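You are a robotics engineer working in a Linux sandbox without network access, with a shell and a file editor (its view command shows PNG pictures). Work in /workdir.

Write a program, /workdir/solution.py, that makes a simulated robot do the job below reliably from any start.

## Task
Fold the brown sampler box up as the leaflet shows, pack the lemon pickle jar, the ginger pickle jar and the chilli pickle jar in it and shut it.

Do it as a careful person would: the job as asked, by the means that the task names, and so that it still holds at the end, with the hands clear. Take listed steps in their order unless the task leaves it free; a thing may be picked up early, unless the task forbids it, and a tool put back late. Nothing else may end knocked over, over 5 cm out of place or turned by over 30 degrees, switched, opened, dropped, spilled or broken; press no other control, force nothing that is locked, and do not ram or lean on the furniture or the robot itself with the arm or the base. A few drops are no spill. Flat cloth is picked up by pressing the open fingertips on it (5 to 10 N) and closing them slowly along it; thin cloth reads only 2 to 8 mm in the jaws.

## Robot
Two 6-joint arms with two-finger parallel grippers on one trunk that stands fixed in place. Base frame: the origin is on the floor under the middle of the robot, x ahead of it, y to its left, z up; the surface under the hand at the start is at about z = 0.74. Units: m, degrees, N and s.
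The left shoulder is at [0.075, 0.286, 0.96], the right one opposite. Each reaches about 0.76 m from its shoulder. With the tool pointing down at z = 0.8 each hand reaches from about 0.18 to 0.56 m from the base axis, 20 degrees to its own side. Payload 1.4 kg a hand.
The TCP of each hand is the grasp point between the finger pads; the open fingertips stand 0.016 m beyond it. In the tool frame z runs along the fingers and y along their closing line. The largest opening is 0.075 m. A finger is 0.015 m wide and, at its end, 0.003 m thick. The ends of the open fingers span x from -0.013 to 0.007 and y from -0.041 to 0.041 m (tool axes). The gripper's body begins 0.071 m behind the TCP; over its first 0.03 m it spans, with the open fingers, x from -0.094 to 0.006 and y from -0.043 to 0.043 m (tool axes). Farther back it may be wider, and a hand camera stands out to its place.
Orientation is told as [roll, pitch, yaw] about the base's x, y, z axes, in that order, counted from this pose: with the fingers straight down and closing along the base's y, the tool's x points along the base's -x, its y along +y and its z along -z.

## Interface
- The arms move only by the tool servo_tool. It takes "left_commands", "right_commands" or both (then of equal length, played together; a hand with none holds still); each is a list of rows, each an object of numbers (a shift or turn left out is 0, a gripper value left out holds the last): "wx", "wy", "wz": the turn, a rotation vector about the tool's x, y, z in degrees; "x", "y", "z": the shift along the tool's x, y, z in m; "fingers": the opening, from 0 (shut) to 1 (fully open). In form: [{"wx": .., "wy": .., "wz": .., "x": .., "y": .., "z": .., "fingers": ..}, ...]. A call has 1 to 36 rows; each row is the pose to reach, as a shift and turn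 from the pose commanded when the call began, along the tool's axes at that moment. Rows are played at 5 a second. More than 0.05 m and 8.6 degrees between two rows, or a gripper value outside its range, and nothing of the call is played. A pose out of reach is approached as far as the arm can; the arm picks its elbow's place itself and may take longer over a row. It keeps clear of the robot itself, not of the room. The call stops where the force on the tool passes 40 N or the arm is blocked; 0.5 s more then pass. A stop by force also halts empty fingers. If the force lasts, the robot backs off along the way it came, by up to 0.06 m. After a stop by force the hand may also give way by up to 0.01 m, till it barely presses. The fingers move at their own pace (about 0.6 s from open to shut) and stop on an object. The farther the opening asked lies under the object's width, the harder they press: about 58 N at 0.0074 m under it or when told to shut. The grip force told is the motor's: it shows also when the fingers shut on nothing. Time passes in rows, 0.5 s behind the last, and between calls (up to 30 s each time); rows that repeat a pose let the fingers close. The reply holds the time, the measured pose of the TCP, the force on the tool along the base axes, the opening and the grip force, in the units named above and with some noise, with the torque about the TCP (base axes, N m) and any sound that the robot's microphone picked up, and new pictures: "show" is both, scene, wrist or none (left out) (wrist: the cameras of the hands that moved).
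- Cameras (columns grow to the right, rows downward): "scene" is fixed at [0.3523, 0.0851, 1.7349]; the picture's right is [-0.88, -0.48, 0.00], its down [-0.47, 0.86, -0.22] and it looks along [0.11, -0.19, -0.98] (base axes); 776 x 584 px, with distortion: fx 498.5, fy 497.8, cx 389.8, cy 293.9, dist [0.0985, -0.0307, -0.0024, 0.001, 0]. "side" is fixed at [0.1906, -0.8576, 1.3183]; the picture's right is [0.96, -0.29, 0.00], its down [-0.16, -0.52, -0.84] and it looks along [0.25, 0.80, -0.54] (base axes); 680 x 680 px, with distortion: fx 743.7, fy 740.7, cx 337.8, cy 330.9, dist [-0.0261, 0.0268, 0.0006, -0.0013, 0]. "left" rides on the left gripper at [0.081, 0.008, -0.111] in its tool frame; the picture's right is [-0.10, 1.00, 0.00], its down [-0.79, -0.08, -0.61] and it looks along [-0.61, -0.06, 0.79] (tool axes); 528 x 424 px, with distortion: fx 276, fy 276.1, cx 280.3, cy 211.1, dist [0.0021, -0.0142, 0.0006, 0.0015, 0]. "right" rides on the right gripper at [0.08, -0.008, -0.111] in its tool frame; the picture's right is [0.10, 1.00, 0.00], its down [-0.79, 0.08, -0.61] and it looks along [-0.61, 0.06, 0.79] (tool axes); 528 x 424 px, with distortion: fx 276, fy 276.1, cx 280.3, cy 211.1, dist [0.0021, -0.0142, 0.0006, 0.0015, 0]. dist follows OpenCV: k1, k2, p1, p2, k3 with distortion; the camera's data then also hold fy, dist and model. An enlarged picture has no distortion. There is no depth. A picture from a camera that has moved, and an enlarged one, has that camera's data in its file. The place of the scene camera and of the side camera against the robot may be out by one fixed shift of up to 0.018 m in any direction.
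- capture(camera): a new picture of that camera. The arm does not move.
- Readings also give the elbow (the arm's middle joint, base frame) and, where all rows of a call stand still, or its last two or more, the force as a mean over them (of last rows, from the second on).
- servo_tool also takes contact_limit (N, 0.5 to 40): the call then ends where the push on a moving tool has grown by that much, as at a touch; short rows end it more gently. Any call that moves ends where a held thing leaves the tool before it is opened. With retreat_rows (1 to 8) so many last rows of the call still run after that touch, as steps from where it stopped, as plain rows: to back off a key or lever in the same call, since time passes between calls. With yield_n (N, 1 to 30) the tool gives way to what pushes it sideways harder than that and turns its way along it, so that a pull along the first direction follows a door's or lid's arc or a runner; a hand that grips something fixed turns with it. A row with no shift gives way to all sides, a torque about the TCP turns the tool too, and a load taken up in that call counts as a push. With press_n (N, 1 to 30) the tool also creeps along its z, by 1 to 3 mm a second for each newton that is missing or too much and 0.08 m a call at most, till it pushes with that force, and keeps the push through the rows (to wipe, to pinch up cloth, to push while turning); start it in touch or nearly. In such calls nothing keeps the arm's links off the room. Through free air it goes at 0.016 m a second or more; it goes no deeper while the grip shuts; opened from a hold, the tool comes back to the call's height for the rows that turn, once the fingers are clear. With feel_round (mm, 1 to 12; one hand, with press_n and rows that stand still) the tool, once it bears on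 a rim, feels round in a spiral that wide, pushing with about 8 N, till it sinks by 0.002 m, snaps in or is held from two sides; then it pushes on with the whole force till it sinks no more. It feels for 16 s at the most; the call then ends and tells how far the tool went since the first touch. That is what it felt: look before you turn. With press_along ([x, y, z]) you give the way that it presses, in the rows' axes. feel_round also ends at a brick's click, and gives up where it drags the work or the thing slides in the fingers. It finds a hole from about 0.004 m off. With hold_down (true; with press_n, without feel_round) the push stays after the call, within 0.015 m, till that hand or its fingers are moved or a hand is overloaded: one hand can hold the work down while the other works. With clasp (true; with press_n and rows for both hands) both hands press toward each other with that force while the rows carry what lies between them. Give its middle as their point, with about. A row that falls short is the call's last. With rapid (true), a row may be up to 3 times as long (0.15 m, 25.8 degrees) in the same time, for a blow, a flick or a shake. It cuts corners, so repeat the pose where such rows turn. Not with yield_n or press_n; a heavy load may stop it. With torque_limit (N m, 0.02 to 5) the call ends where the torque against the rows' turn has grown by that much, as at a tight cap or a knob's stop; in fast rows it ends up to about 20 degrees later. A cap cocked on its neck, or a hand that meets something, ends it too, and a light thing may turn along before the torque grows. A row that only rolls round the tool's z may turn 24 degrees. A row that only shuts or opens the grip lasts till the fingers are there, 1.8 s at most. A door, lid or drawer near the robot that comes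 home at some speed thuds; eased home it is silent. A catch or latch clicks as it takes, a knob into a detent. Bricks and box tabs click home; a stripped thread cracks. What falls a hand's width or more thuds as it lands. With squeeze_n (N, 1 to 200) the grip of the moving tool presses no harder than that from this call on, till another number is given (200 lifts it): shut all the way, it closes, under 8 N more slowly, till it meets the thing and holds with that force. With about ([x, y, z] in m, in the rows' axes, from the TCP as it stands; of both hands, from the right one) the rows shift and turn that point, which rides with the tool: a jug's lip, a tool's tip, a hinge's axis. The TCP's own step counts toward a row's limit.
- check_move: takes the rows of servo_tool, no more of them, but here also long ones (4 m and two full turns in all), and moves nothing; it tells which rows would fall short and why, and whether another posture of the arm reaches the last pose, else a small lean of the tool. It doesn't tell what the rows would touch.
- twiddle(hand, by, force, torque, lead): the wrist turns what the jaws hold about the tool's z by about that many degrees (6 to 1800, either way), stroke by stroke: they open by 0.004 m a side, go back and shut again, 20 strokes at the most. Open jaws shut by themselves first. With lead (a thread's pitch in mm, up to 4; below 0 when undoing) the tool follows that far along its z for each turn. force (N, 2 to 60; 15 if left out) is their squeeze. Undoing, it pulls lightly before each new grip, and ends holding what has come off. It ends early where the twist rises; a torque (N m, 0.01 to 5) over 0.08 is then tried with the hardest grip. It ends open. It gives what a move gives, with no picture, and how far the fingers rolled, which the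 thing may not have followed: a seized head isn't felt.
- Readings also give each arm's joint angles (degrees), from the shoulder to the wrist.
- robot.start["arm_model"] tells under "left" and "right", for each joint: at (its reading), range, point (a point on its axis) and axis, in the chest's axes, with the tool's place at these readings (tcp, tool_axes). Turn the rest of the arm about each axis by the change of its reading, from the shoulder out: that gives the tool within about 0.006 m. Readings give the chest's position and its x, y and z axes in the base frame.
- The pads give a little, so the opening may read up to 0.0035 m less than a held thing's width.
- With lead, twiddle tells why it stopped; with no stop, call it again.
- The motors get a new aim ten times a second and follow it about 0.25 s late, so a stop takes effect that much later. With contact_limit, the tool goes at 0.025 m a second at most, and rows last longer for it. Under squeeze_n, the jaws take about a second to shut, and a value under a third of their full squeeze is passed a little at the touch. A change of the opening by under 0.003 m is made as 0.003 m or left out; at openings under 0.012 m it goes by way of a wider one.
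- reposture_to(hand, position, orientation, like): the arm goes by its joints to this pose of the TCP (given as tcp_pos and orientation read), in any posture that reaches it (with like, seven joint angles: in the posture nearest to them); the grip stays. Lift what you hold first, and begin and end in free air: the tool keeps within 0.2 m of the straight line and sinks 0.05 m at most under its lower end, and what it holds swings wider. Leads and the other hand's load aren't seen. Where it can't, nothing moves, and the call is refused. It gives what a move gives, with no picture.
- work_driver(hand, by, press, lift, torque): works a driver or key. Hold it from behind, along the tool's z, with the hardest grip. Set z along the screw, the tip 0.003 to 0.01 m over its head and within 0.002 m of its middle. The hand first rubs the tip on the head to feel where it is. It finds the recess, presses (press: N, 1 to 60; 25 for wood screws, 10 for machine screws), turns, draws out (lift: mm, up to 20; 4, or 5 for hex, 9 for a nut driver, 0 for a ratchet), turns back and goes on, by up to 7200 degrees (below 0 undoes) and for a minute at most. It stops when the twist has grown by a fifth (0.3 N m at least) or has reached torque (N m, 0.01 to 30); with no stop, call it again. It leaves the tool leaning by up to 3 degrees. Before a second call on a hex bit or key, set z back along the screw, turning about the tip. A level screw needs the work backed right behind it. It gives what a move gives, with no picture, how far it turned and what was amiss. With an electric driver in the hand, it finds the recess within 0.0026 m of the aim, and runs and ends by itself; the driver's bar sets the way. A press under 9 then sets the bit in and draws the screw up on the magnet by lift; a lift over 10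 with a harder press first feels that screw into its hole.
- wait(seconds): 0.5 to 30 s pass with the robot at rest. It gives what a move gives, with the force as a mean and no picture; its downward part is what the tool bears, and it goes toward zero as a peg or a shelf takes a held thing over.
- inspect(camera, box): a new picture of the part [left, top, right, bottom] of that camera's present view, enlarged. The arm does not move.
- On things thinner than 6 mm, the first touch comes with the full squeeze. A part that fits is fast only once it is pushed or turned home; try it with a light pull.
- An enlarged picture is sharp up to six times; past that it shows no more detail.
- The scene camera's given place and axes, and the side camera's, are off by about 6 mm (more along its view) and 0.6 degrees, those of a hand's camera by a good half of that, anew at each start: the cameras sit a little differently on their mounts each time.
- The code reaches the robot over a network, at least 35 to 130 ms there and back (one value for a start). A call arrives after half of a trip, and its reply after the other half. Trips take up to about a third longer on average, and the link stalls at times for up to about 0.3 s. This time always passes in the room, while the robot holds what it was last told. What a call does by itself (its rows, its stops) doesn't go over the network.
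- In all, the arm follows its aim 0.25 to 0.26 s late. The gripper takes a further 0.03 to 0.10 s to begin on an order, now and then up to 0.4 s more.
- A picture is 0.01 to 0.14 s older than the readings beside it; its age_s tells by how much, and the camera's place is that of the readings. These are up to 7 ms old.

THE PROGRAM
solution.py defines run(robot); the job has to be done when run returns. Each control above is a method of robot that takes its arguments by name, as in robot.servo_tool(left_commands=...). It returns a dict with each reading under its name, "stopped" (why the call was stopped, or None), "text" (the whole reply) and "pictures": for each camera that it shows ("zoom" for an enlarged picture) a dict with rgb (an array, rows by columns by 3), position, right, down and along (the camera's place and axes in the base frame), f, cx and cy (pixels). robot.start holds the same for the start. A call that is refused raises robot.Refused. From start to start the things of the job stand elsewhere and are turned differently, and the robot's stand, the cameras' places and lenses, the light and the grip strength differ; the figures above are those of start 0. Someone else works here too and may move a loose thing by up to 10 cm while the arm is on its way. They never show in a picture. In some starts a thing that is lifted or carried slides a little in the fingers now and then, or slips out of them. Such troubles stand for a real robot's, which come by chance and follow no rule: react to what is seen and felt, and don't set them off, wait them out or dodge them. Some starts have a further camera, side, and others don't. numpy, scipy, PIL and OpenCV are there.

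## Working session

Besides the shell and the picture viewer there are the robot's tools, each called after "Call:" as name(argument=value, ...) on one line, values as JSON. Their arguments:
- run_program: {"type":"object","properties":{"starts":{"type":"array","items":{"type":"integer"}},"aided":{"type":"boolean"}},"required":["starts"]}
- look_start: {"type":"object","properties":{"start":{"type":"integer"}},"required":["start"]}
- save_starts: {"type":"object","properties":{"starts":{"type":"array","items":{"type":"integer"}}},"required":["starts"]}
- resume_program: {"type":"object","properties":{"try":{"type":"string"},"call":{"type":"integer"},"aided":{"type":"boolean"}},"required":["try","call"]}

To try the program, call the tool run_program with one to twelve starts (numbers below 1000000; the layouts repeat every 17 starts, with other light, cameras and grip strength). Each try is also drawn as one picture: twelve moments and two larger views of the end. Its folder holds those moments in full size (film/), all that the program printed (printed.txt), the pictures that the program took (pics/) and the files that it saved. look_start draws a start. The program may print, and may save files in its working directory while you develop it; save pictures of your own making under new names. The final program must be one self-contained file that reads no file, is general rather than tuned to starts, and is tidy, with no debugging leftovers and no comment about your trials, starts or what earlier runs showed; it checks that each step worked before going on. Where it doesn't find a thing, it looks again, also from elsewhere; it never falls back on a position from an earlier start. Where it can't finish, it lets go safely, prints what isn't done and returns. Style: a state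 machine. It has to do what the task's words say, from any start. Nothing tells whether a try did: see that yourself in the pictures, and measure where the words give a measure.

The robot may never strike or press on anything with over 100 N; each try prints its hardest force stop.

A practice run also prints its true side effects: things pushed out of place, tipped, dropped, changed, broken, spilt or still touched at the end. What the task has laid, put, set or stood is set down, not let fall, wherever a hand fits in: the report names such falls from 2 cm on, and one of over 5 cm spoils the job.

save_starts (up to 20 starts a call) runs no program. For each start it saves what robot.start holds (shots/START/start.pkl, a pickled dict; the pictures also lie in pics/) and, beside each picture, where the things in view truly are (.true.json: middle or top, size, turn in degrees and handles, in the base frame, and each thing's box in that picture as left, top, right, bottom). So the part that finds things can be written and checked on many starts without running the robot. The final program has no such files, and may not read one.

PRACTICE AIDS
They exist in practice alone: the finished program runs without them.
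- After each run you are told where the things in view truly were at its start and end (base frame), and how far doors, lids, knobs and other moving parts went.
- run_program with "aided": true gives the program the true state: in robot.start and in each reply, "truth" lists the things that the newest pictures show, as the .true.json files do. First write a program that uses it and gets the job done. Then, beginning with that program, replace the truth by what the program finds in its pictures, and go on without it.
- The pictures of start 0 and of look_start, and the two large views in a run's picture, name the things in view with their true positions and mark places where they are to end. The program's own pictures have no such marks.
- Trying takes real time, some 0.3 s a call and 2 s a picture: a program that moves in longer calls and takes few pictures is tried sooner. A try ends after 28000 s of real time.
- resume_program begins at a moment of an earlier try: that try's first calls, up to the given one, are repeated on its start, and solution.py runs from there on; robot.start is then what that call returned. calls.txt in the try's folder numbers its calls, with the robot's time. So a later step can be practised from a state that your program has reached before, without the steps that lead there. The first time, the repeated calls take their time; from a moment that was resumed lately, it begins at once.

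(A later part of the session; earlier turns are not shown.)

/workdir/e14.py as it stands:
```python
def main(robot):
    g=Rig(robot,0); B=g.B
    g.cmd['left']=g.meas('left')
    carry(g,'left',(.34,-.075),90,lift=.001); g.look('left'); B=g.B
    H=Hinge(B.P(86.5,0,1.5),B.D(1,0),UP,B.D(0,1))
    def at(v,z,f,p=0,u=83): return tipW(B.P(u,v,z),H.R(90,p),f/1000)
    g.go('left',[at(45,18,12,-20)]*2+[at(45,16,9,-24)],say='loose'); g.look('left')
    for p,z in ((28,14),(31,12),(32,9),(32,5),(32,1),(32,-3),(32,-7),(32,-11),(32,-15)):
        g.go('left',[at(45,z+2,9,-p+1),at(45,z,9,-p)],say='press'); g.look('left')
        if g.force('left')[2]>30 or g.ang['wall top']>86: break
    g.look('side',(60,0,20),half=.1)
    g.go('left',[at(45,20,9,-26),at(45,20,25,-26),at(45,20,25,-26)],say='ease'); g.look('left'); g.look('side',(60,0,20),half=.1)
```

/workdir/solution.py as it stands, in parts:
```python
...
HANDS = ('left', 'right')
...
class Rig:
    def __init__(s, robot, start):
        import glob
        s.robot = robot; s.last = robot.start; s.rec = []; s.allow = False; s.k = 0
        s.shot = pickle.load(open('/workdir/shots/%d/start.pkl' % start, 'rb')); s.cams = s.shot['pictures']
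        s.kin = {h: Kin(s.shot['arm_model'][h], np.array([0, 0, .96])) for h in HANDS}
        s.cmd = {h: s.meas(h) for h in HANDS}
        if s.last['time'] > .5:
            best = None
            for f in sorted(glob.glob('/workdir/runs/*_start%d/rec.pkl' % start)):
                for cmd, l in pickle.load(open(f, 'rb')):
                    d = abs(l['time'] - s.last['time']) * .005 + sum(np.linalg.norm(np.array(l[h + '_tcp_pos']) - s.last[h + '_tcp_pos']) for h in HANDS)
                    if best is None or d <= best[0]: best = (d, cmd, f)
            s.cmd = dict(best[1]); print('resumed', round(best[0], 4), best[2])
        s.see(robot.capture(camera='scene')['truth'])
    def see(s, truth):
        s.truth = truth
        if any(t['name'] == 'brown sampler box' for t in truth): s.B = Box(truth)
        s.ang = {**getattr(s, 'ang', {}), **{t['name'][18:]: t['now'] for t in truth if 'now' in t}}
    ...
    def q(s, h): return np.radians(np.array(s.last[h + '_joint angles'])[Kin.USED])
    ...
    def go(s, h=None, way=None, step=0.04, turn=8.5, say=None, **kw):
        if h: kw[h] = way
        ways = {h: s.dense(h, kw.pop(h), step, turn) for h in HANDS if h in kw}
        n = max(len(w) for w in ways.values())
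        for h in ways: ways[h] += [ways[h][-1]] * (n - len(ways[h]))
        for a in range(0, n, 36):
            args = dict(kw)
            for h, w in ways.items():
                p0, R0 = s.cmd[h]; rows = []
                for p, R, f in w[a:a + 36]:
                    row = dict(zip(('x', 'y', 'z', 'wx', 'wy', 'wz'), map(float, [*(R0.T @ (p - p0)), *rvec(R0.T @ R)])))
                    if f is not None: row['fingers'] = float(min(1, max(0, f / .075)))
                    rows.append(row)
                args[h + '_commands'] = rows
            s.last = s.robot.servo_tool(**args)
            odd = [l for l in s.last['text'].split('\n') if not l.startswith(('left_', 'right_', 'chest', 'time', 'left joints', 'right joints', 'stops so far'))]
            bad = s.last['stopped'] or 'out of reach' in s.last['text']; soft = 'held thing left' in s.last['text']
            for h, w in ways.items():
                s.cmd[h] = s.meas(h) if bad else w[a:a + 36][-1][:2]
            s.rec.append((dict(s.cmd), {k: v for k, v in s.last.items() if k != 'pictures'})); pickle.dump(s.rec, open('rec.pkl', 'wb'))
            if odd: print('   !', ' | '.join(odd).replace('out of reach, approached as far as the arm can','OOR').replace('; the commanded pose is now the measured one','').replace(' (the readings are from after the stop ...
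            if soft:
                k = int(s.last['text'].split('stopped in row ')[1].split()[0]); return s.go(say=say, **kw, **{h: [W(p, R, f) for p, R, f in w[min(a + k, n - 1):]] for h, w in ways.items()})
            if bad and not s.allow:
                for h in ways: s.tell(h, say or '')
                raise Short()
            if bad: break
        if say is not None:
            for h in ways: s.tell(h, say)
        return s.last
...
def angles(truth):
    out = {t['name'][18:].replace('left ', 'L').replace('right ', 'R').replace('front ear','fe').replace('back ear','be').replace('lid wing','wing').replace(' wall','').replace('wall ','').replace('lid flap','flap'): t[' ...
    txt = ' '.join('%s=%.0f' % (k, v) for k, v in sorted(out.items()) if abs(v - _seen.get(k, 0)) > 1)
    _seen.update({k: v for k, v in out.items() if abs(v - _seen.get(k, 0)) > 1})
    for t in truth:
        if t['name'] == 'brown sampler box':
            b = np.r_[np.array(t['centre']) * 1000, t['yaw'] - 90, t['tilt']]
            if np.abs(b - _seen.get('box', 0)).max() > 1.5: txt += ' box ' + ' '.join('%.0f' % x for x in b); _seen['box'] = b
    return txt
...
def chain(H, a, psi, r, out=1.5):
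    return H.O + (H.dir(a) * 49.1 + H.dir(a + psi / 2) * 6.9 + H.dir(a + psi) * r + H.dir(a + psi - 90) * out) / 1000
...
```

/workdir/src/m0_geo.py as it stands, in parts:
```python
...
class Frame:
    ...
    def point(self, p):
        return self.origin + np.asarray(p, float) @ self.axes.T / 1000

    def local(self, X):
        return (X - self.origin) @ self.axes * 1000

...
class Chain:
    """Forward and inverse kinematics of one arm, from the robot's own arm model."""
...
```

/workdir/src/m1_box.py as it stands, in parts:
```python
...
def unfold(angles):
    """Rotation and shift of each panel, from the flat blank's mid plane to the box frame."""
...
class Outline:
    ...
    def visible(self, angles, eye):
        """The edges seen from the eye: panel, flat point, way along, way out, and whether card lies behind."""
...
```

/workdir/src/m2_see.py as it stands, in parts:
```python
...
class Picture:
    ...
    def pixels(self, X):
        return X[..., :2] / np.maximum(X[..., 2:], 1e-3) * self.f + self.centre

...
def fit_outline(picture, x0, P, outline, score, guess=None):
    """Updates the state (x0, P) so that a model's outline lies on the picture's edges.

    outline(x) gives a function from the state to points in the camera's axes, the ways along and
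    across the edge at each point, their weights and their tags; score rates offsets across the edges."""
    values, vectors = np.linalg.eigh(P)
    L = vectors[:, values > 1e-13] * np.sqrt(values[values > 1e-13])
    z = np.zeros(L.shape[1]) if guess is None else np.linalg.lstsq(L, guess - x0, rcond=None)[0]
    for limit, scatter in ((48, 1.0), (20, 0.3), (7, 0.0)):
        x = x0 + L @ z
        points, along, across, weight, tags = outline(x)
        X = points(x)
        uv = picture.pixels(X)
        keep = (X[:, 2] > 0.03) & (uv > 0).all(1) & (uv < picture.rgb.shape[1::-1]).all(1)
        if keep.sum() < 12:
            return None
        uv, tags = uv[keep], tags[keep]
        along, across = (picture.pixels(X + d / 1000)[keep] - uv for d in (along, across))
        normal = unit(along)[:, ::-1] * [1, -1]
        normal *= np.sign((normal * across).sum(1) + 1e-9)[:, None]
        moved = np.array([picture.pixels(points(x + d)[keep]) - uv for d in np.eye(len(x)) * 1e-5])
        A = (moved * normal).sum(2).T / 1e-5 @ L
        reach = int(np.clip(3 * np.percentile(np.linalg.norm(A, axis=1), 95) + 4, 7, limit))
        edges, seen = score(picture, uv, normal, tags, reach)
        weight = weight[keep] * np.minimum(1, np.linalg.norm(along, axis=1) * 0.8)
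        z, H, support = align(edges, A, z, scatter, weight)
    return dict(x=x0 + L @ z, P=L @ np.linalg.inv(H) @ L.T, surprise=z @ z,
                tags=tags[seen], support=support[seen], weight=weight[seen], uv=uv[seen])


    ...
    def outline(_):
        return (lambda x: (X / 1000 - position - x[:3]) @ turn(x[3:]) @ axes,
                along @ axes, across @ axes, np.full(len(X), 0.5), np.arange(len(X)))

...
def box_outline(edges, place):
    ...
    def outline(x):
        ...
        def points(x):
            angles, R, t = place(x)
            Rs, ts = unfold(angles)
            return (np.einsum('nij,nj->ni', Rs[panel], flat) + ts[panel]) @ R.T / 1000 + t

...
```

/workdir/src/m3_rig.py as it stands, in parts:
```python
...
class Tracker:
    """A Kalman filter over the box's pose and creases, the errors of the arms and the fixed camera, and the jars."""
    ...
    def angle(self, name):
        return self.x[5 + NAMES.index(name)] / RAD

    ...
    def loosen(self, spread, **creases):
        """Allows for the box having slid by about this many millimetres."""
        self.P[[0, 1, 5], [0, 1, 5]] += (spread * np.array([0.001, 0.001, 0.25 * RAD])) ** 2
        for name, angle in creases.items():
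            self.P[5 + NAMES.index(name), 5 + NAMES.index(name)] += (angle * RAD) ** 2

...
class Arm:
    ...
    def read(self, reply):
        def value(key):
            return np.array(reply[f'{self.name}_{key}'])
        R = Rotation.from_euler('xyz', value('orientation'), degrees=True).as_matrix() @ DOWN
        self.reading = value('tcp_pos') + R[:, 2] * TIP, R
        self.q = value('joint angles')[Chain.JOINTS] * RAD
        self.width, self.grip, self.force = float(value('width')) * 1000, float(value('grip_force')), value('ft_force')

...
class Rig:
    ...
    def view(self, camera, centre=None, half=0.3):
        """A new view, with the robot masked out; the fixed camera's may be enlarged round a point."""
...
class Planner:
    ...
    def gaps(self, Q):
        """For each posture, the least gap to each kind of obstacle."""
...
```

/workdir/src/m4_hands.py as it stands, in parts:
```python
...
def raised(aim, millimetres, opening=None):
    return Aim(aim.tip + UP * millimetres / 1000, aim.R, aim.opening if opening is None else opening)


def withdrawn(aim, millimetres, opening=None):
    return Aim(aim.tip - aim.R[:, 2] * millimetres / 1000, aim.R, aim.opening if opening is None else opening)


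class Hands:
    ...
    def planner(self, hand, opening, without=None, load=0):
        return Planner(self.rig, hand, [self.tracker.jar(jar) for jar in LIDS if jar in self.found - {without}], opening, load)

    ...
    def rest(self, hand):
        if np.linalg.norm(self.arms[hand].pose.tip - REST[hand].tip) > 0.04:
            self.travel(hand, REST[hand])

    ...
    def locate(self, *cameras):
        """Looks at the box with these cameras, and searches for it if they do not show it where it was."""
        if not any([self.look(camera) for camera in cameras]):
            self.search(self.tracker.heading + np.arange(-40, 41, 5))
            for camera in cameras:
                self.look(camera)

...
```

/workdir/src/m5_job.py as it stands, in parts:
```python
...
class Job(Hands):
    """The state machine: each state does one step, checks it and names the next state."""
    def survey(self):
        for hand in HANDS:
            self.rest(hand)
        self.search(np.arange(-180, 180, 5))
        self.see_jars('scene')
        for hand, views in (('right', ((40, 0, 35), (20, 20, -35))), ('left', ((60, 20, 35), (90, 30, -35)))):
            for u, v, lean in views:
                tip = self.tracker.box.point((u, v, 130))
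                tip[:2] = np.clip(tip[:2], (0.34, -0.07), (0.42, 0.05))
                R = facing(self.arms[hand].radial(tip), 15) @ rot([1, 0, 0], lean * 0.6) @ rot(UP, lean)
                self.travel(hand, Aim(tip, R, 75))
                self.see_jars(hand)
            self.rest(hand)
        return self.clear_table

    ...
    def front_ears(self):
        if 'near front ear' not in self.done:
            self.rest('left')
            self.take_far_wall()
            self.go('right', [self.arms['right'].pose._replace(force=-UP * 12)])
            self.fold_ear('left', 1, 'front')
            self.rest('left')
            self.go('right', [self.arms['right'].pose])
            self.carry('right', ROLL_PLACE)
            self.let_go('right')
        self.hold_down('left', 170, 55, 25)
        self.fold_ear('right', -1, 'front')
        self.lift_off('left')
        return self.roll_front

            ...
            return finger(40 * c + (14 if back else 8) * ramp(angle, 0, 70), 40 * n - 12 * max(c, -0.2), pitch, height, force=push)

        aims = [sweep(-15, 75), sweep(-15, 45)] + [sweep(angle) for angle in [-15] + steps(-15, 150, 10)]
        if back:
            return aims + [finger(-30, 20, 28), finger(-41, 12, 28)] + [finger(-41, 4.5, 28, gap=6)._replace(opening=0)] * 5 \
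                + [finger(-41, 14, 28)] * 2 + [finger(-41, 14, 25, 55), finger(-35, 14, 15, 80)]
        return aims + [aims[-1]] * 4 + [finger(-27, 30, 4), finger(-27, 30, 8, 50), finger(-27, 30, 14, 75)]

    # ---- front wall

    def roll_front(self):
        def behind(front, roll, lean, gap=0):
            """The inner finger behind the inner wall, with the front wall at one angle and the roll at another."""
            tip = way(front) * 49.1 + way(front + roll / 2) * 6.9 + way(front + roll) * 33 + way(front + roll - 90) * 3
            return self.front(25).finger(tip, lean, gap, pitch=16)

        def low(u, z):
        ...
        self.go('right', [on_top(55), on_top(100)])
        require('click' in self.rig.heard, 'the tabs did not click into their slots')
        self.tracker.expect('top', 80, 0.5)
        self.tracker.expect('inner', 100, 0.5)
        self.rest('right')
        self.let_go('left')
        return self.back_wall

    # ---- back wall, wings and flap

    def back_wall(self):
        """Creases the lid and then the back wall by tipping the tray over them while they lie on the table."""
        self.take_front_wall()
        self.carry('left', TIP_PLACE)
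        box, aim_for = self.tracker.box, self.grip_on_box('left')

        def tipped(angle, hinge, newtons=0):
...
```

```bash
cd /workdir; sed -i 's/^WING_PLACE = .*/WING_PLACE = (0.415, -0.03, 60)/; s/^SHUT_PLACE = .*/SHUT_PLACE = (0.396, -0.028, 75)/' src/m5_job.py
cat > src/m6_run.py <<'E'
    # ---- the machine

    def free_hands(self):
        """Lets go of whatever the hands hold, without dropping it, and draws them back."""
        for hand, arm in self.arms.items():
            pose, holds = arm.pose, arm.grip > 8 and arm.width > 1
            if holds and arm.width > 36 and pose.tip[2] > TABLE + 0.02:
                self.go(hand, [raised(pose, 11 - (pose.tip[2] - TABLE) * 1000)], contact_limit=12)
                pose = arm.pose
            if self.planner(hand, arm.width).gaps(arm.q[None])['card'][0] < 0.03 or pose.tip[2] < TABLE + 0.05:
                pose = pose._replace(opening=min(arm.width + 12, 75) if holds else None)
                self.go(hand, [pose] * 3 + [withdrawn(pose, 30), raised(withdrawn(pose, 30), 50)], squeeze_n=200)
        self.pinching.clear()

    def recover(self):
        self.free_hands()
        for hand in HANDS:
            self.rest(hand)
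        self.tracker.loosen(10, **{name: 10 for name in NAMES[1:] if self.tracker.angle(name) > 10})
        self.locate('scene')

    def work(self, state):
        failures = collections.Counter()
        while state:
            try:
                state = state()
            except Trouble as trouble:
                print(f'{state.__name__}: {trouble}')
                failures[state.__name__] += 1
                if failures[state.__name__] > 2:
                    return
                self.recover()


def run(robot):
    job = Job(robot)
    job.work(job.survey)
E
cat > src/dev.py <<'E'


# ================================================================ development harness
import builtins, pickle, glob, os, time as _time, traceback, inspect as _ins
np.set_printoptions(precision=0, suppress=True, linewidth=200)
_log = open('log.txt', 'w')
def print(*a): builtins.print(*a, file=_log, flush=True)
TRUE = {'front wall': 'front', 'wall top': 'top', 'inner wall': 'inner', 'back wall': 'back', 'lid': 'lid', 'lid flap': 'flap'}
for _a, _b in (('left', 'far'), ('right', 'near')):
    TRUE.update({_a + ' side': _b + ' wall', _a + ' front ear': _b + ' front ear', _a + ' back ear': _b + ' back ear', _a + ' lid wing': _b + ' wing'})
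def short(n): return ''.join(w[0] for w in n.split()[:-1]).upper() + n.split()[-1][:3 if ' ' not in n else 2]
class Proxy:
    def __init__(s, robot): s.robot, s.start, s.n, s.last, s.truth = robot, robot.start, 0, robot.start, {}
    def __getattr__(s, name):
        def call(**k):
            r = getattr(s.robot, name)(**k); s.n += 1
            if 'time' in r: s.last = r
            if name in ('capture', 'inspect') and 'truth' in r: s.truth = {t['name']: t for t in r['truth']}
            odd = [l for l in r['text'].split('\n') if not l.startswith(('left_', 'right_', 'chest', 'time', 'left joints', 'right joints', 'stops so far'))]
            if odd and name == 'servo_tool': print('   !', where(), ' | '.join(odd).replace('out of reach, approached as far as the arm can', 'OOR').replace('; the commanded pose is now the measured one', '').replace(' (the readings are from after the stop)', '')[:200])
            return r
        return call
def where():
    f = _ins.currentframe(); out = []
    while f:
        if hasattr(Job, f.f_code.co_name) and f.f_code.co_name not in ('go', 'look', 'locate', 'work', 'see_jars'): out.append('%s:%d' % (f.f_code.co_name, f.f_lineno))
        f = f.f_back
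    return out[0].split(':')[0] + '<' + out[1] if len(out) > 1 and hasattr(Hands, out[0].split(':')[0]) else out[0] if out else ''
class D: job = None; k = 0; state = ''; quiet = False
def overlay(view, fit, text):
    tr, p = D.job.tracker, view.picture; im = p.rgb[:, :, ::-1].copy(); eye = tr.eye(view)
    panel, flat = tr.outline.visible(tr.x[6:20], tr.box.local(eye.origin))[:2]; Rs, ts = unfold(tr.x[6:20])
    X = eye.local(tr.box.point(np.einsum('nij,nj->ni', Rs[panel], flat) + ts[panel])) / 1000
    for uv in np.clip(p.pixels(X[X[:, 2] > .03]), -99, 9999): cv2.circle(im, (int(uv[0] * 4), int(uv[1] * 4)), 4, (0, 255, 0) if fit else (0, 0, 255), -1, cv2.LINE_AA, 2)
    im = cv2.resize(im, (528, int(im.shape[0] * 528 / im.shape[1])), interpolation=cv2.INTER_AREA)[:424]
    cv2.putText(im, text, (3, 36), 0, .6, (0, 255, 255), 1, cv2.LINE_AA); cv2.imwrite('a%03d.png' % D.k, im); D.k += 1
def compare():
    tr, T = D.job.tracker, D.job.rig.robot.truth; out = ''
    for n, m in TRUE.items():
        t = T.get('brown sampler box ' + n)
        if t and (abs(t['now'] - D.seen.get(m, (0, 0))[0]) > 2 or abs(tr.angle(m) - t['now'] - D.seen.get(m, (0, 0))[1]) > 2.5):
            out += ' %s=%.0f%+.0f' % (short(m), t['now'], tr.angle(m) - t['now']); D.seen[m] = t['now'], tr.angle(m) - t['now']
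    b = T.get('brown sampler box')
    if b:
        e = np.r_[(tr.x[:2] - b['centre'][:2]) * 1000, tr.heading - b['yaw'] + 90]; at = np.r_[np.array(b['centre'][:2]) * 1000, b['yaw'] - 90, b['tilt']]
        if np.abs(at - D.seen.get('at', 0)).max() > 2.5: out += ' box(%.0f %.0f %.0f t%.0f)' % tuple(at); D.seen['at'] = at
        if np.abs(e - D.seen.get('e', 0)).max() > 2: out += ' err(%.0f %.0f %.1f)' % tuple(e); D.seen['e'] = e
    return out
D.seen = {}
_observe, _move = Tracker.observe, Rig.move
def observe(tr, view):
    fit = _observe(tr, view); text = where()
    if text.startswith('search'): return fit
    s = 'NONE' if fit is None else 's%.2f z%.0f' % (np.average(fit['support'], weights=fit['weight']), fit['surprise']); c = compare()
    if c or fit is None or fit['surprise'] > 20 or D.state in WATCH: print('  a%d %s %s %s%s' % (D.k, view.camera[0].upper(), text, s, c))
    overlay(view, fit, text); return fit
def move(rig, ways, *a, **k):
    try: _move(rig, ways, *a, **k)
    finally:
        if D.state in WATCH and not where().startswith('travel'):
            B = rig.tracker.box
            for h in ways:
                arm = rig.arms[h]; extra = ''
                if WATCH[D.state]:
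                    cam = WATCH[D.state] if WATCH[D.state] != 'hand' else h; extra = 'a%d' % D.k
                    x, P, post = rig.tracker.x.copy(), rig.tracker.P.copy(), dict(rig.tracker.posture)
                    overlay(rig.view(cam, B.point((-40, 0, 30)), .2), None, where()); extra += compare()
                    rig.tracker.x, rig.tracker.P, rig.tracker.posture = x, P, post
                print('    %s %s tip%s F%s w%.1f g%.0f %s' % (where(), h[0], B.local(arm.pose.tip), arm.force @ B.axes, arm.width, arm.grip, extra))
Tracker.observe, Rig.move = observe, move
def run(robot):
    proxy = Proxy(robot)
    if robot.start['time'] > .5:
        num = os.getcwd().split('start')[-1]; best = None
        for f in sorted(glob.glob('/workdir/runs/*_start%s/snap*.pkl' % num)):
            n, state, last, blob = pickle.load(open(f, 'rb'))
            d = abs(last['time'] - robot.start['time']) * .002 + sum(np.linalg.norm(np.array(last[h + '_tcp_pos']) - robot.start[h + '_tcp_pos']) for h in HANDS)
            if best is None or d <= best[0]: best = d, f, n, state, blob
        print('resumed', round(best[0], 4), best[1]); proxy.n, state = best[2:4]
        job = Job.__new__(Job); job.rig = Rig.__new__(Rig); job.tracker = Tracker(); blob = pickle.loads(best[4])
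        job.__dict__.update(blob['job']); job.tracker.__dict__.update(blob['tracker']); job.rig.__dict__.update(blob['rig'])
        job.rig.robot, job.rig.tracker = proxy, job.tracker; job.arms = job.rig.arms = {}
        for h, d in blob['arms'].items():
            arm = job.arms[h] = Arm.__new__(Arm); arm.__dict__.update(d); arm.tracker = job.tracker
            arm.chain = Chain.__new__(Chain); arm.chain.__dict__.update(d['chain'])
        state = FROM or state
    else: job, state = Job(proxy), 'survey'
    D.job = job
    def wrapped(name):
        method = getattr(job, name)
        def state():
            D.state = name
            blob = dict(job={k: v for k, v in job.__dict__.items() if k not in ('rig', 'tracker', 'arms') and not callable(v)},
                        tracker={k: v for k, v in job.tracker.__dict__.items() if k != 'outline'},
                        rig={k: v for k, v in job.rig.__dict__.items() if k not in ('robot', 'tracker', 'arms')},
                        arms={h: {k: (v.__dict__ if k == 'chain' else v) for k, v in a.__dict__.items() if k != 'tracker'} for h, a in job.arms.items()})
            pickle.dump((proxy.n, name, {k: v for k, v in proxy.last.items() if k != 'pictures'}, pickle.dumps(blob)), open('snap%03d.pkl' % proxy.n, 'wb'))
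            print('== %s call %d t%.0f cpu%.0f' % (name, proxy.n, proxy.last['time'], _time.process_time()))
            if name == STOP: raise SystemExit
            try: return method()
            except Trouble as t:
                tb = [f for f in traceback.extract_tb(t.__traceback__) if hasattr(Job, f.name)]
                print('TROUBLE', t, [(f.name, f.lineno) for f in tb])
                for cam in ('scene', 'left', 'right'):
                    overlay(job.rig.view(cam, job.tracker.box.point((0, 0, 30)), .3), None, 'TROUBLE'); print('  a%d %s' % (D.k - 1, compare()))
                if not RECOVER: raise SystemExit
                raise
        state.__name__ = name
        return state
    for name in STATES: setattr(job, name, wrapped(name))
    try: job.work(getattr(job, state))
    except SystemExit: pass
    except Exception: print(traceback.format_exc()[-900:])
    print('END call %d t%.0f cpu%.0f' % (proxy.n, proxy.last['time'], _time.process_time()))
STATES = 'survey clear_table side_walls back_ears front_ears roll_front lock_front back_wall wings flap pack shut inspect'.split()
WATCH, STOP, FROM, RECOVER = {}, None, None, False
E
cat > mk.sh <<'E'
#!/bin/bash
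# mk.sh [dev settings] ; "final" builds without the harness
cd /workdir; python3 - "$1" <<'P'
import sys,glob
parts=[open(f).read().strip('\n') for f in sorted(glob.glob('src/m[0-9]*.py'))]
s='\n\n\n'.join(parts[:-1])+'\n\n'+parts[-1]+'\n'
if sys.argv[1]!='final': s+=open('src/dev.py').read()+sys.argv[1]+'\n'
open('solution.py','w').write(s); compile(s,'solution.py','exec')
P
E
chmod +x mk.sh; ./mk.sh "STOP='roll_front'"; python3 -m pyflakes solution.py 2>&1 | head
```

```text
python3.13: No module named pyflakes
```

Call:
run_program(starts=[0,3,6,7], aided=true)

```text
start 0: the program ran to its end; ended at 43 s after 24 calls; force stops 0; side effects: taster lemon is still touched; picture: runs/075_start0/film.png
truly, at the start (base frame, m): brown sampler box middle [0.341, -0.12, 0.741], turned 148.0 degrees; lemon pickle jar middle [0.472, 0.058, 0.76], turned 74.0 degrees; brown sampler box inside top [0.34, -0.122, 0.743], turned 148.0 degrees; ginger pickle jar middle [0.641, -0.131, 0.76], turned -167.0 degrees; chilli pickle jar middle [0.616, 0.123, 0.76], turned -70.0 degrees; brown sampler box back wall middle [0.282, -0.215, 0.741], turned to -0.0 degrees (shut 90.0, open 0.0); brown sampler box left back ear middle [0.372, -0.27, 0.741], turned to 0.0 degrees (shut 90.0, open 0.0); brown sampler box left side middle [0.431, -0.176, 0.741], turned to 0.0 degrees (shut 90.0, open 0.0); brown sampler box lid middle [0.226, -0.305, 0.741], turned to 0.0 degrees (shut 90.0, open 0.0); brown sampler box right back ear middle [0.192, -0.158, 0.741], turned to 0.0 degrees (shut 90.0, open 0.0); brown sampler box left lid wing middle [0.306, -0.358, 0.741], turned to 0.0 degrees (shut 90.0, open 0.0); brown sampler box right front ear middle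 [0.31, 0.031, 0.741], turned to -0.0 degrees (shut 90.0, open 0.0); brown sampler box right side middle [0.25, -0.064, 0.741], turned to 0.0 degrees (shut 90.0, open 0.0); brown sampler box front wall middle [0.399, -0.026, 0.741], turned to -0.0 degrees (shut 90.0, open 0.0); brown sampler box left front ear middle [0.49, -0.081, 0.741], turned to -0.0 degrees (shut 90.0, open 0.0); brown sampler box right lid wing middle [0.143, -0.257, 0.741], turned to 0.0 degrees (shut 90.0, open 0.0)
truly, at the end (base frame, m): brown sampler box middle [0.341, -0.12, 0.741], turned 148.0 degrees; lemon pickle jar middle [0.473, 0.057, 0.76], turned 74.0 degrees; brown sampler box inside top [0.34, -0.122, 0.743], turned 148.0 degrees; ginger pickle jar middle [0.641, -0.131, 0.76], turned -167.0 degrees; chilli pickle jar middle [0.616, 0.123, 0.76], turned -70.0 degrees; brown sampler box inner wall middle [0.429, 0.021, 0.741], turned to 0.0 degrees (shut 90.0, open 0.0); brown sampler box wall top middle [0.414, -0.002, 0.741], turned to -0.0 degrees (shut 90.0, open 0.0); brown sampler box front wall middle [0.399, -0.026, 0.741], turned to -0.0 degrees (shut 90.0, open 0.0); brown sampler box left front ear middle [0.49, -0.081, 0.741], turned to -0.0 degrees (shut 90.0, open 0.0); brown sampler box right front ear middle [0.31, 0.031, 0.741], turned to -0.0 degrees (shut 90.0, open 0.0); brown sampler box left side middle [0.431, -0.176, 0.741], turned to 0.0 degrees (shut 90.0, open 0.0); brown sampler box right side middle [0.25, -0.064, 0.741], turned to 0.0 degrees (shut 90.0, open 0.0); brown sampler box back wall middle [0.282, -0.215, 0.741], turned to -0.0 degrees (shut 90.0, open 0.0); brown sampler box left back ear middle [0.372, -0.27, 0.741], turned to 0.0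 degrees (shut 90.0, open 0.0); brown sampler box right back ear middle [0.192, -0.158, 0.741], turned to 0.0 degrees (shut 90.0, open 0.0); brown sampler box lid middle [0.226, -0.305, 0.741], turned to 0.0 degrees (shut 90.0, open 0.0)
truly, parts that move: brown sampler box back wall turns from 90 (shut) to 0 (open) degrees: -0 at the start, -0 to -0 on the way, -0 at the end; brown sampler box left back ear turns from 90 (shut) to 0 (open) degrees: 0 at the start, 0 to 0 on the way, 0 at the end; brown sampler box left side turns from 90 (shut) to 0 (open) degrees: 0 at the start, 0 to 0 on the way, 0 at the end; brown sampler box lid turns from 90 (shut) to 0 (open) degrees: 0 at the start, 0 to 0 on the way, 0 at the end; brown sampler box right back ear turns from 90 (shut) to 0 (open) degrees: 0 at the start, 0 to 0 on the way, 0 at the end; brown sampler box left lid wing turns from 90 (shut) to 0 (open) degrees: 0 at the start, 0 to 0 on the way, 0 at the end; brown sampler box right front ear turns from 90 (shut) to 0 (open) degrees: -0 at the start, -0 to -0 on the way, -0 at the end; brown sampler box right side turns from 90 (shut) to 0 (open) degrees: 0 at the start, 0 to 0 on the way, 0 at the end

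start 3: the program ran to its end; ended at 32 s after 18 calls; force stops 0; side effects: none; picture: runs/075_start3/film.png
truly, at the start (base frame, m): brown sampler box middle [0.433, -0.123, 0.741], turned 160.0 degrees; lemon pickle jar middle [0.723, 0.001, 0.76], turned 47.0 degrees; brown sampler box inside top [0.433, -0.124, 0.743], turned 160.0 degrees; ginger pickle jar middle [0.615, 0.078, 0.76], turned 175.0 degrees; chilli pickle jar middle [0.593, 0.179, 0.76], turned 28.0 degrees; brown sampler box right front ear middle [0.373, 0.019, 0.741], turned to -0.0 degrees (shut 90.0, open 0.0); brown sampler box right side middle [0.334, -0.086, 0.741], turned to 0.0 degrees (shut 90.0, open 0.0); brown sampler box right back ear middle [0.296, -0.19, 0.741], turned to 0.0 degrees (shut 90.0, open 0.0); brown sampler box inner wall middle [0.491, 0.034, 0.741], turned to 0.0 degrees (shut 90.0, open 0.0); brown sampler box wall top middle [0.481, 0.008, 0.741], turned to -0.0 degrees (shut 90.0, open 0.0); brown sampler box front wall middle [0.472, -0.018, 0.741], turned to -0.0 degrees (shut 90.0, open 0.0); brown sampler box back wall middle [0.395, -0.227, 0.741], turned to -0.0 degrees (shut 90.0, open 0.0); brown sampler box right lid wing middle [0.267, -0.297, 0.741], turned to 0.0 degrees (shut 90.0, open 0.0); brown sampler box lid middle [0.359, -0.327, 0.741], turned to 0.0 degrees (shut 90.0, open 0.0); brown sampler box left back ear middle [0.495, -0.263, 0.741], turned to 0.0 degrees (shut 90.0, open 0.0); brown sampler box left side middle [0.533, -0.159, 0.741], turned to 0.0 degrees (shut 90.0, open 0.0)
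truly, at the end (base frame, m): brown sampler box middle [0.433, -0.123, 0.741], turned 160.0 degrees; lemon pickle jar middle [0.723, 0.001, 0.76], turned 47.0 degrees; brown sampler box inside top [0.433, -0.124, 0.743], turned 160.0 degrees; ginger pickle jar middle [0.615, 0.078, 0.76], turned 175.0 degrees; chilli pickle jar middle [0.593, 0.179, 0.76], turned 28.0 degrees; brown sampler box lid flap middle [0.324, -0.422, 0.741], turned to 0.0 degrees (shut 90.0, open 0.0); brown sampler box right lid wing middle [0.267, -0.297, 0.741], turned to 0.0 degrees (shut 90.0, open 0.0); brown sampler box lid middle [0.359, -0.327, 0.741], turned to 0.0 degrees (shut 90.0, open 0.0); brown sampler box left lid wing middle [0.448, -0.363, 0.741], turned to 0.0 degrees (shut 90.0, open 0.0); brown sampler box right back ear middle [0.296, -0.19, 0.741], turned to 0.0 degrees (shut 90.0, open 0.0); brown sampler box back wall middle [0.395, -0.227, 0.741], turned to -0.0 degrees (shut 90.0, open 0.0); brown sampler box right front ear middle [0.373, 0.019, 0.741], turned to -0.0 degrees (shut 90.0, open 0.0); tube connector middle [-0.008, -0.524, 0.746], turned -45.0 degrees; brown sampler box left back ear middle [0.495, -0.263, 0.741], turned to 0.0 degrees (shut 90.0, open 0.0); brown sampler box inner wall middle [0.491, 0.034, 0.741], turned to 0.0 degrees (shut 90.0, open 0.0); brown sampler box wall top middle [0.481, 0.008, 0.741], turned to -0.0 degrees (shut 90.0, open 0.0)
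truly, parts that move: brown sampler box right front ear turns from 90 (shut) to 0 (open) degrees: -0 at the start, -0 to -0 on the way, -0 at the end; brown sampler box right side turns from 90 (shut) to 0 (open) degrees: 0 at the start, 0 to 0 on the way, 0 at the end; brown sampler box right back ear turns from 90 (shut) to 0 (open) degrees: 0 at the start, 0 to 0 on the way, 0 at the end; brown sampler box inner wall turns from 90 (shut) to 0 (open) degrees: 0 at the start, 0 to 0 on the way, 0 at the end; brown sampler box wall top turns from 90 (shut) to 0 (open) degrees: -0 at the start, -0 to -0 on the way, -0 at the end; brown sampler box front wall turns from 90 (shut) to 0 (open) degrees: -0 at the start, -0 to -0 on the way, -0 at the end; brown sampler box back wall turns from 90 (shut) to 0 (open) degrees: -0 at the start, -0 to -0 on the way, -0 at the end; brown sampler box right lid wing turns from 90 (shut) to 0 (open) degrees: 0 at the start, 0 to 0 on the way, 0 at the end

start 6: the program ran to its end; ended at 79 s after 45 calls; force stops 1, the hardest at 41 N; side effects: sampler is still touched; sampler right side is still touched; picture: runs/075_start6/film.png
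truly, at the start (base frame, m): brown sampler box middle [0.31, -0.193, 0.741], turned 141.0 degrees; lemon pickle jar middle [0.668, -0.008, 0.76], turned 36.0 degrees; brown sampler box inside top [0.309, -0.194, 0.743], turned 141.0 degrees; ginger pickle jar middle [0.493, 0.093, 0.76], turned -131.0 degrees; chilli pickle jar middle [0.538, -0.091, 0.76], turned 83.0 degrees; brown sampler box left side middle [0.392, -0.26, 0.741], turned to 0.0 degrees (shut 90.0, open 0.0); brown sampler box back wall middle [0.24, -0.279, 0.741], turned to -0.0 degrees (shut 90.0, open 0.0); brown sampler box left back ear middle [0.322, -0.345, 0.741], turned to 0.0 degrees (shut 90.0, open 0.0); brown sampler box front wall middle [0.381, -0.107, 0.741], turned to -0.0 degrees (shut 90.0, open 0.0); brown sampler box right side middle [0.228, -0.125, 0.741], turned to 0.0 degrees (shut 90.0, open 0.0); brown sampler box left front ear middle [0.464, -0.173, 0.741], turned to -0.0 degrees (shut 90.0, open 0.0); brown sampler box wall top middle [0.399, -0.085, 0.741], turned to -0.0 degrees (shut 90.0, open 0.0); brown sampler box right front ear middle [0.3, -0.038, 0.741], turned to -0.0 degrees (shut 90.0, open 0.0); brown sampler box right back ear middle [0.158, -0.211, 0.741], turned to 0.0 degrees (shut 90.0, open 0.0); brown sampler box inner wall middle [0.416, -0.064, 0.741], turned to 0.0 degrees (shut 90.0, open 0.0); brown sampler box lid middle [0.172, -0.36, 0.741], turned to 0.0 degrees (shut 90.0, open 0.0)
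truly, at the end (base frame, m): brown sampler box middle [0.308, -0.192, 0.741], turned 141.0 degrees; lemon pickle jar middle [0.668, -0.008, 0.76], turned 36.0 degrees; brown sampler box inside top [0.307, -0.193, 0.743], turned 141.0 degrees; ginger pickle jar middle [0.51, 0.144, 0.76], turned -124.0 degrees; chilli pickle jar middle [0.575, -0.062, 0.76], turned 85.0 degrees; brown sampler box right side middle [0.226, -0.125, 0.746], turned to 10.9 degrees (shut 90.0, open 0.0); brown sampler box right front ear middle [0.297, -0.038, 0.746], turned to 0.0 degrees (shut 90.0, open 0.0); brown sampler box front wall middle [0.378, -0.105, 0.742], turned to 0.5 degrees (shut 90.0, open 0.0); brown sampler box right back ear middle [0.156, -0.21, 0.746], turned to 0.4 degrees (shut 90.0, open 0.0); brown sampler box wall top middle [0.396, -0.084, 0.742], turned to -0.0 degrees (shut 90.0, open 0.0); brown sampler box back wall middle [0.237, -0.278, 0.742], turned to 0.0 degrees (shut 90.0, open 0.0); brown sampler box inner wall middle [0.413, -0.063, 0.742], turned to -0.0 degrees (shut 90.0, open 0.0); brown sampler box left side middle [0.39, -0.259, 0.742], turned to 0.0 degrees (shut 90.0, open 0.0); brown sampler box left front ear middle [0.461, -0.172, 0.742], turned to 0.3 degrees (shut 90.0, open 0.0); brown sampler box left back ear middle [0.32, -0.344, 0.742], turned to 0.4 degrees (shut 90.0, open 0.0); brown sampler box right lid wing middle [0.094, -0.301, 0.742], turned to 0.1 degrees (shut 90.0, open 0.0)
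truly, parts that move: brown sampler box left side turns from 90 (shut) to 0 (open) degrees: 0 at the start, 0 to 0 on the way, 0 at the end; brown sampler box back wall turns from 90 (shut) to 0 (open) degrees: -0 at the start, -0 to 0.2 on the way, 0 at the end; brown sampler box left back ear turns from 90 (shut) to 0 (open) degrees: 0 at the start, 0 to 0.4 on the way, 0.4 at the end; brown sampler box front wall turns from 90 (shut) to 0 (open) degrees: -0 at the start, -0 to 0.8 on the way, 0.5 at the end; brown sampler box right side turns from 90 (shut) to 0 (open) degrees: 0 at the start, 0 to 10.9 on the way, 10.9 at the end; brown sampler box left front ear turns from 90 (shut) to 0 (open) degrees: -0 at the start, -0 to 0.4 on the way, 0.3 at the end; brown sampler box wall top turns from 90 (shut) to 0 (open) degrees: -0 at the start, -0 to -0 on the way, -0 at the end; brown sampler box right front ear turns from 90 (shut) to 0 (open) degrees: -0 at the start, -0 to -0 on the way, 0 at the end

start 7: the program ran to its end; ended at 83 s after 51 calls; force stops 1, the hardest at 40 N; side effects: sampler is still touched; picture: runs/075_start7/film.png
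truly, at the start (base frame, m): brown sampler box middle [0.395, -0.064, 0.741], turned 106.0 degrees; lemon pickle jar middle [0.618, -0.006, 0.76], turned 83.0 degrees; brown sampler box inside top [0.394, -0.065, 0.743], turned 106.0 degrees; ginger pickle jar middle [0.465, 0.159, 0.76], turned -145.0 degrees; chilli pickle jar middle [0.559, 0.112, 0.76], turned 107.0 degrees; brown sampler box back wall middle [0.288, -0.095, 0.741], turned to -0.0 degrees (shut 90.0, open 0.0); brown sampler box left back ear middle [0.318, -0.197, 0.741], turned to 0.0 degrees (shut 90.0, open 0.0); brown sampler box left side middle [0.424, -0.166, 0.741], turned to -0.0 degrees (shut 90.0, open 0.0); brown sampler box lid middle [0.186, -0.124, 0.741], turned to 0.0 degrees (shut 90.0, open 0.0); brown sampler box left lid wing middle [0.21, -0.217, 0.741], turned to 0.0 degrees (shut 90.0, open 0.0); brown sampler box right back ear middle [0.26, 0.007, 0.741], turned to 0.0 degrees (shut 90.0, open 0.0); brown sampler box right side middle [0.366, 0.038, 0.741], turned to 0.0 degrees (shut 90.0, open 0.0); brown sampler box right lid wing middle [0.157, -0.032, 0.741], turned to 0.0 degrees (shut 90.0, open 0.0); brown sampler box front wall middle [0.502, -0.034, 0.741], turned to -0.0 degrees (shut 90.0, open 0.0); brown sampler box left front ear middle [0.532, -0.135, 0.741], turned to -0.0 degrees (shut 90.0, open 0.0); brown sampler box lid flap middle [0.089, -0.152, 0.741], turned to 0.0 degrees (shut 90.0, open 0.0)
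truly, at the end (base frame, m): brown sampler box middle [0.396, -0.066, 0.741], turned 106.0 degrees; lemon pickle jar middle [0.638, 0.019, 0.76], turned 87.0 degrees; brown sampler box inside top [0.394, -0.067, 0.743], turned 106.0 degrees; ginger pickle jar middle [0.501, 0.172, 0.76], turned -142.0 degrees; chilli pickle jar middle [0.569, 0.121, 0.76], turned 108.0 degrees; brown sampler box left side middle [0.425, -0.168, 0.742], turned to 0.2 degrees (shut 90.0, open 0.0); brown sampler box left front ear middle [0.533, -0.137, 0.742], turned to 0.1 degrees (shut 90.0, open 0.0); brown sampler box left back ear middle [0.318, -0.199, 0.742], turned to 0.6 degrees (shut 90.0, open 0.0); brown sampler box front wall middle [0.503, -0.036, 0.742], turned to 0.4 degrees (shut 90.0, open 0.0); brown sampler box back wall middle [0.289, -0.097, 0.741], turned to 0.0 degrees (shut 90.0, open 0.0); brown sampler box wall top middle [0.529, -0.028, 0.742], turned to -0.0 degrees (shut 90.0, open 0.0); brown sampler box inner wall middle [0.556, -0.021, 0.742], turned to -0.0 degrees (shut 90.0, open 0.0); brown sampler box right side middle [0.367, 0.036, 0.742], turned to -0.0 degrees (shut 90.0, open 0.0); brown sampler box left lid wing middle [0.21, -0.219, 0.742], turned to 0.0 degrees (shut 90.0, open 0.0); brown sampler box right front ear middle [0.475, 0.067, 0.742], turned to 0.0 degrees (shut 90.0, open 0.0); brown sampler box right back ear middle [0.26, 0.005, 0.742], turned to 0.0 degrees (shut 90.0, open 0.0)
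truly, parts that move: brown sampler box back wall turns from 90 (shut) to 0 (open) degrees: -0 at the start, -0 to -0 on the way, 0 at the end; brown sampler box left back ear turns from 90 (shut) to 0 (open) degrees: 0 at the start, 0 to 0.6 on the way, 0.6 at the end; brown sampler box left side turns from 90 (shut) to 0 (open) degrees: -0 at the start, -0 to 0.2 on the way, 0.2 at the end; brown sampler box lid turns from 90 (shut) to 0 (open) degrees: 0 at the start, 0 to 0 on the way, 0 at the end; brown sampler box left lid wing turns from 90 (shut) to 0 (open) degrees: 0 at the start, 0 to 0 on the way, 0 at the end; brown sampler box right back ear turns from 90 (shut) to 0 (open) degrees: 0 at the start, 0 to 0 on the way, 0 at the end; brown sampler box right side turns from 90 (shut) to 0 (open) degrees: 0 at the start, 0 to 0 on the way, -0 at the end; brown sampler box right lid wing turns from 90 (shut) to 0 (open) degrees: 0 at the start, 0 to 0 on the way, 0 at the end
```

```bash
cd /workdir; for s in 0 3 6 7; do echo "--- $s"; cat runs/075_start$s/log.txt | cut -c1-230; done
```

```text
--- 0
== survey call 0 t0 cpu0
  a0 S survey:1222 s0.80 z0 box(341 -120 58 t0) err(0 11 0.1)
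  a1 R survey:1229 s0.77 z1 err(-3 9 0.2)
  a3 L survey:1229 s0.78 z4 err(1 5 -0.3)
== clear_table call 14 t29 cpu4
TROUBLE there is no free place for the lemon jar [('clear_table', 1247), ('shift_jar', 1201)]
  a8 
  a9 
  a10 
END call 24 t40 cpu7
--- 3
== survey call 0 t0 cpu0
  a0 S survey:1222 s0.81 z0 box(433 -123 70 t0) err(12 16 0.2)
  a1 R survey:1229 s0.78 z3 err(9 13 0.1)
  a3 L survey:1229 s0.73 z8 err(10 7 0.2)
== clear_table call 14 t31 cpu4
== side_walls call 15 t31 cpu4
TROUBLE no side wall is within reach [('side_walls', 1262)]
  a6 
  a7 
  a8 
END call 18 t31 cpu5
--- 6
== survey call 0 t0 cpu0
  a0 S survey:1222 s0.78 z0 box(310 -193 51 t0) err(15 -6 0.6)
  a1 R survey:1229 s0.81 z4 err(15 -1 0.7)
== clear_table call 14 t28 cpu4
  a5 S find_jars<clear_table:1241 s0.78 z0 err(17 0 -0.0)
  a6 L look_out<pick:1160 NONE
  a8 L shift_jar<clear_table:1247 NONE
  a9 R look_out<pick:1160 NONE
  a11 R shift_jar<clear_table:1247 NONE
  a12 S find_jars<clear_table:1241 s0.78 z0 err(21 2 -0.1)
== side_walls call 36 t64 cpu7
  a13 S approach<side_walls:1263 s0.77 z26 err(18 1 -0.0)
   ! claw:1299 stopped in row 8 (right hand): the force on the tool passed its limit at 41 N
TROUBLE stopped in row 8 (right hand): the force on the tool passed its limit at 41 N (the readings are from after the stop); the commanded pose is now the measured one [('side_walls', 1264), ('claw', 1299), ('go', 974)]
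  a15  Nwa=11-11
  a16 
  a17 
END call 45 t78 cpu8
--- 7
== survey call 0 t0 cpu0
  a0 S survey:1222 s0.81 z0 box(395 -64 16 t0) err(-8 -8 -1.1)
  a1 R survey:1229 s0.76 z9 err(-1 -2 -0.6)
  a2 R survey:1229 s0.78 z2 err(-1 -4 -0.5)
  a3 L survey:1229 s0.75 z3 err(-1 -2 -0.6)
== clear_table call 14 t30 cpu4
  a10 L pick<shift_jar:1189 NONE
== side_walls call 44 t76 cpu9
   ! claw:1291 stopped in row 9 (right hand): the force on the tool passed its limit at 40 N
TROUBLE stopped in row 9 (right hand): the force on the tool passed its limit at 40 N (the readings are from after the stop); the commanded pose is now the measured one [('side_walls', 1264), ('claw', 1291), ('go', 974)]
  a18 
  a19 
  a20 
END call 51 t82 cpu9
```

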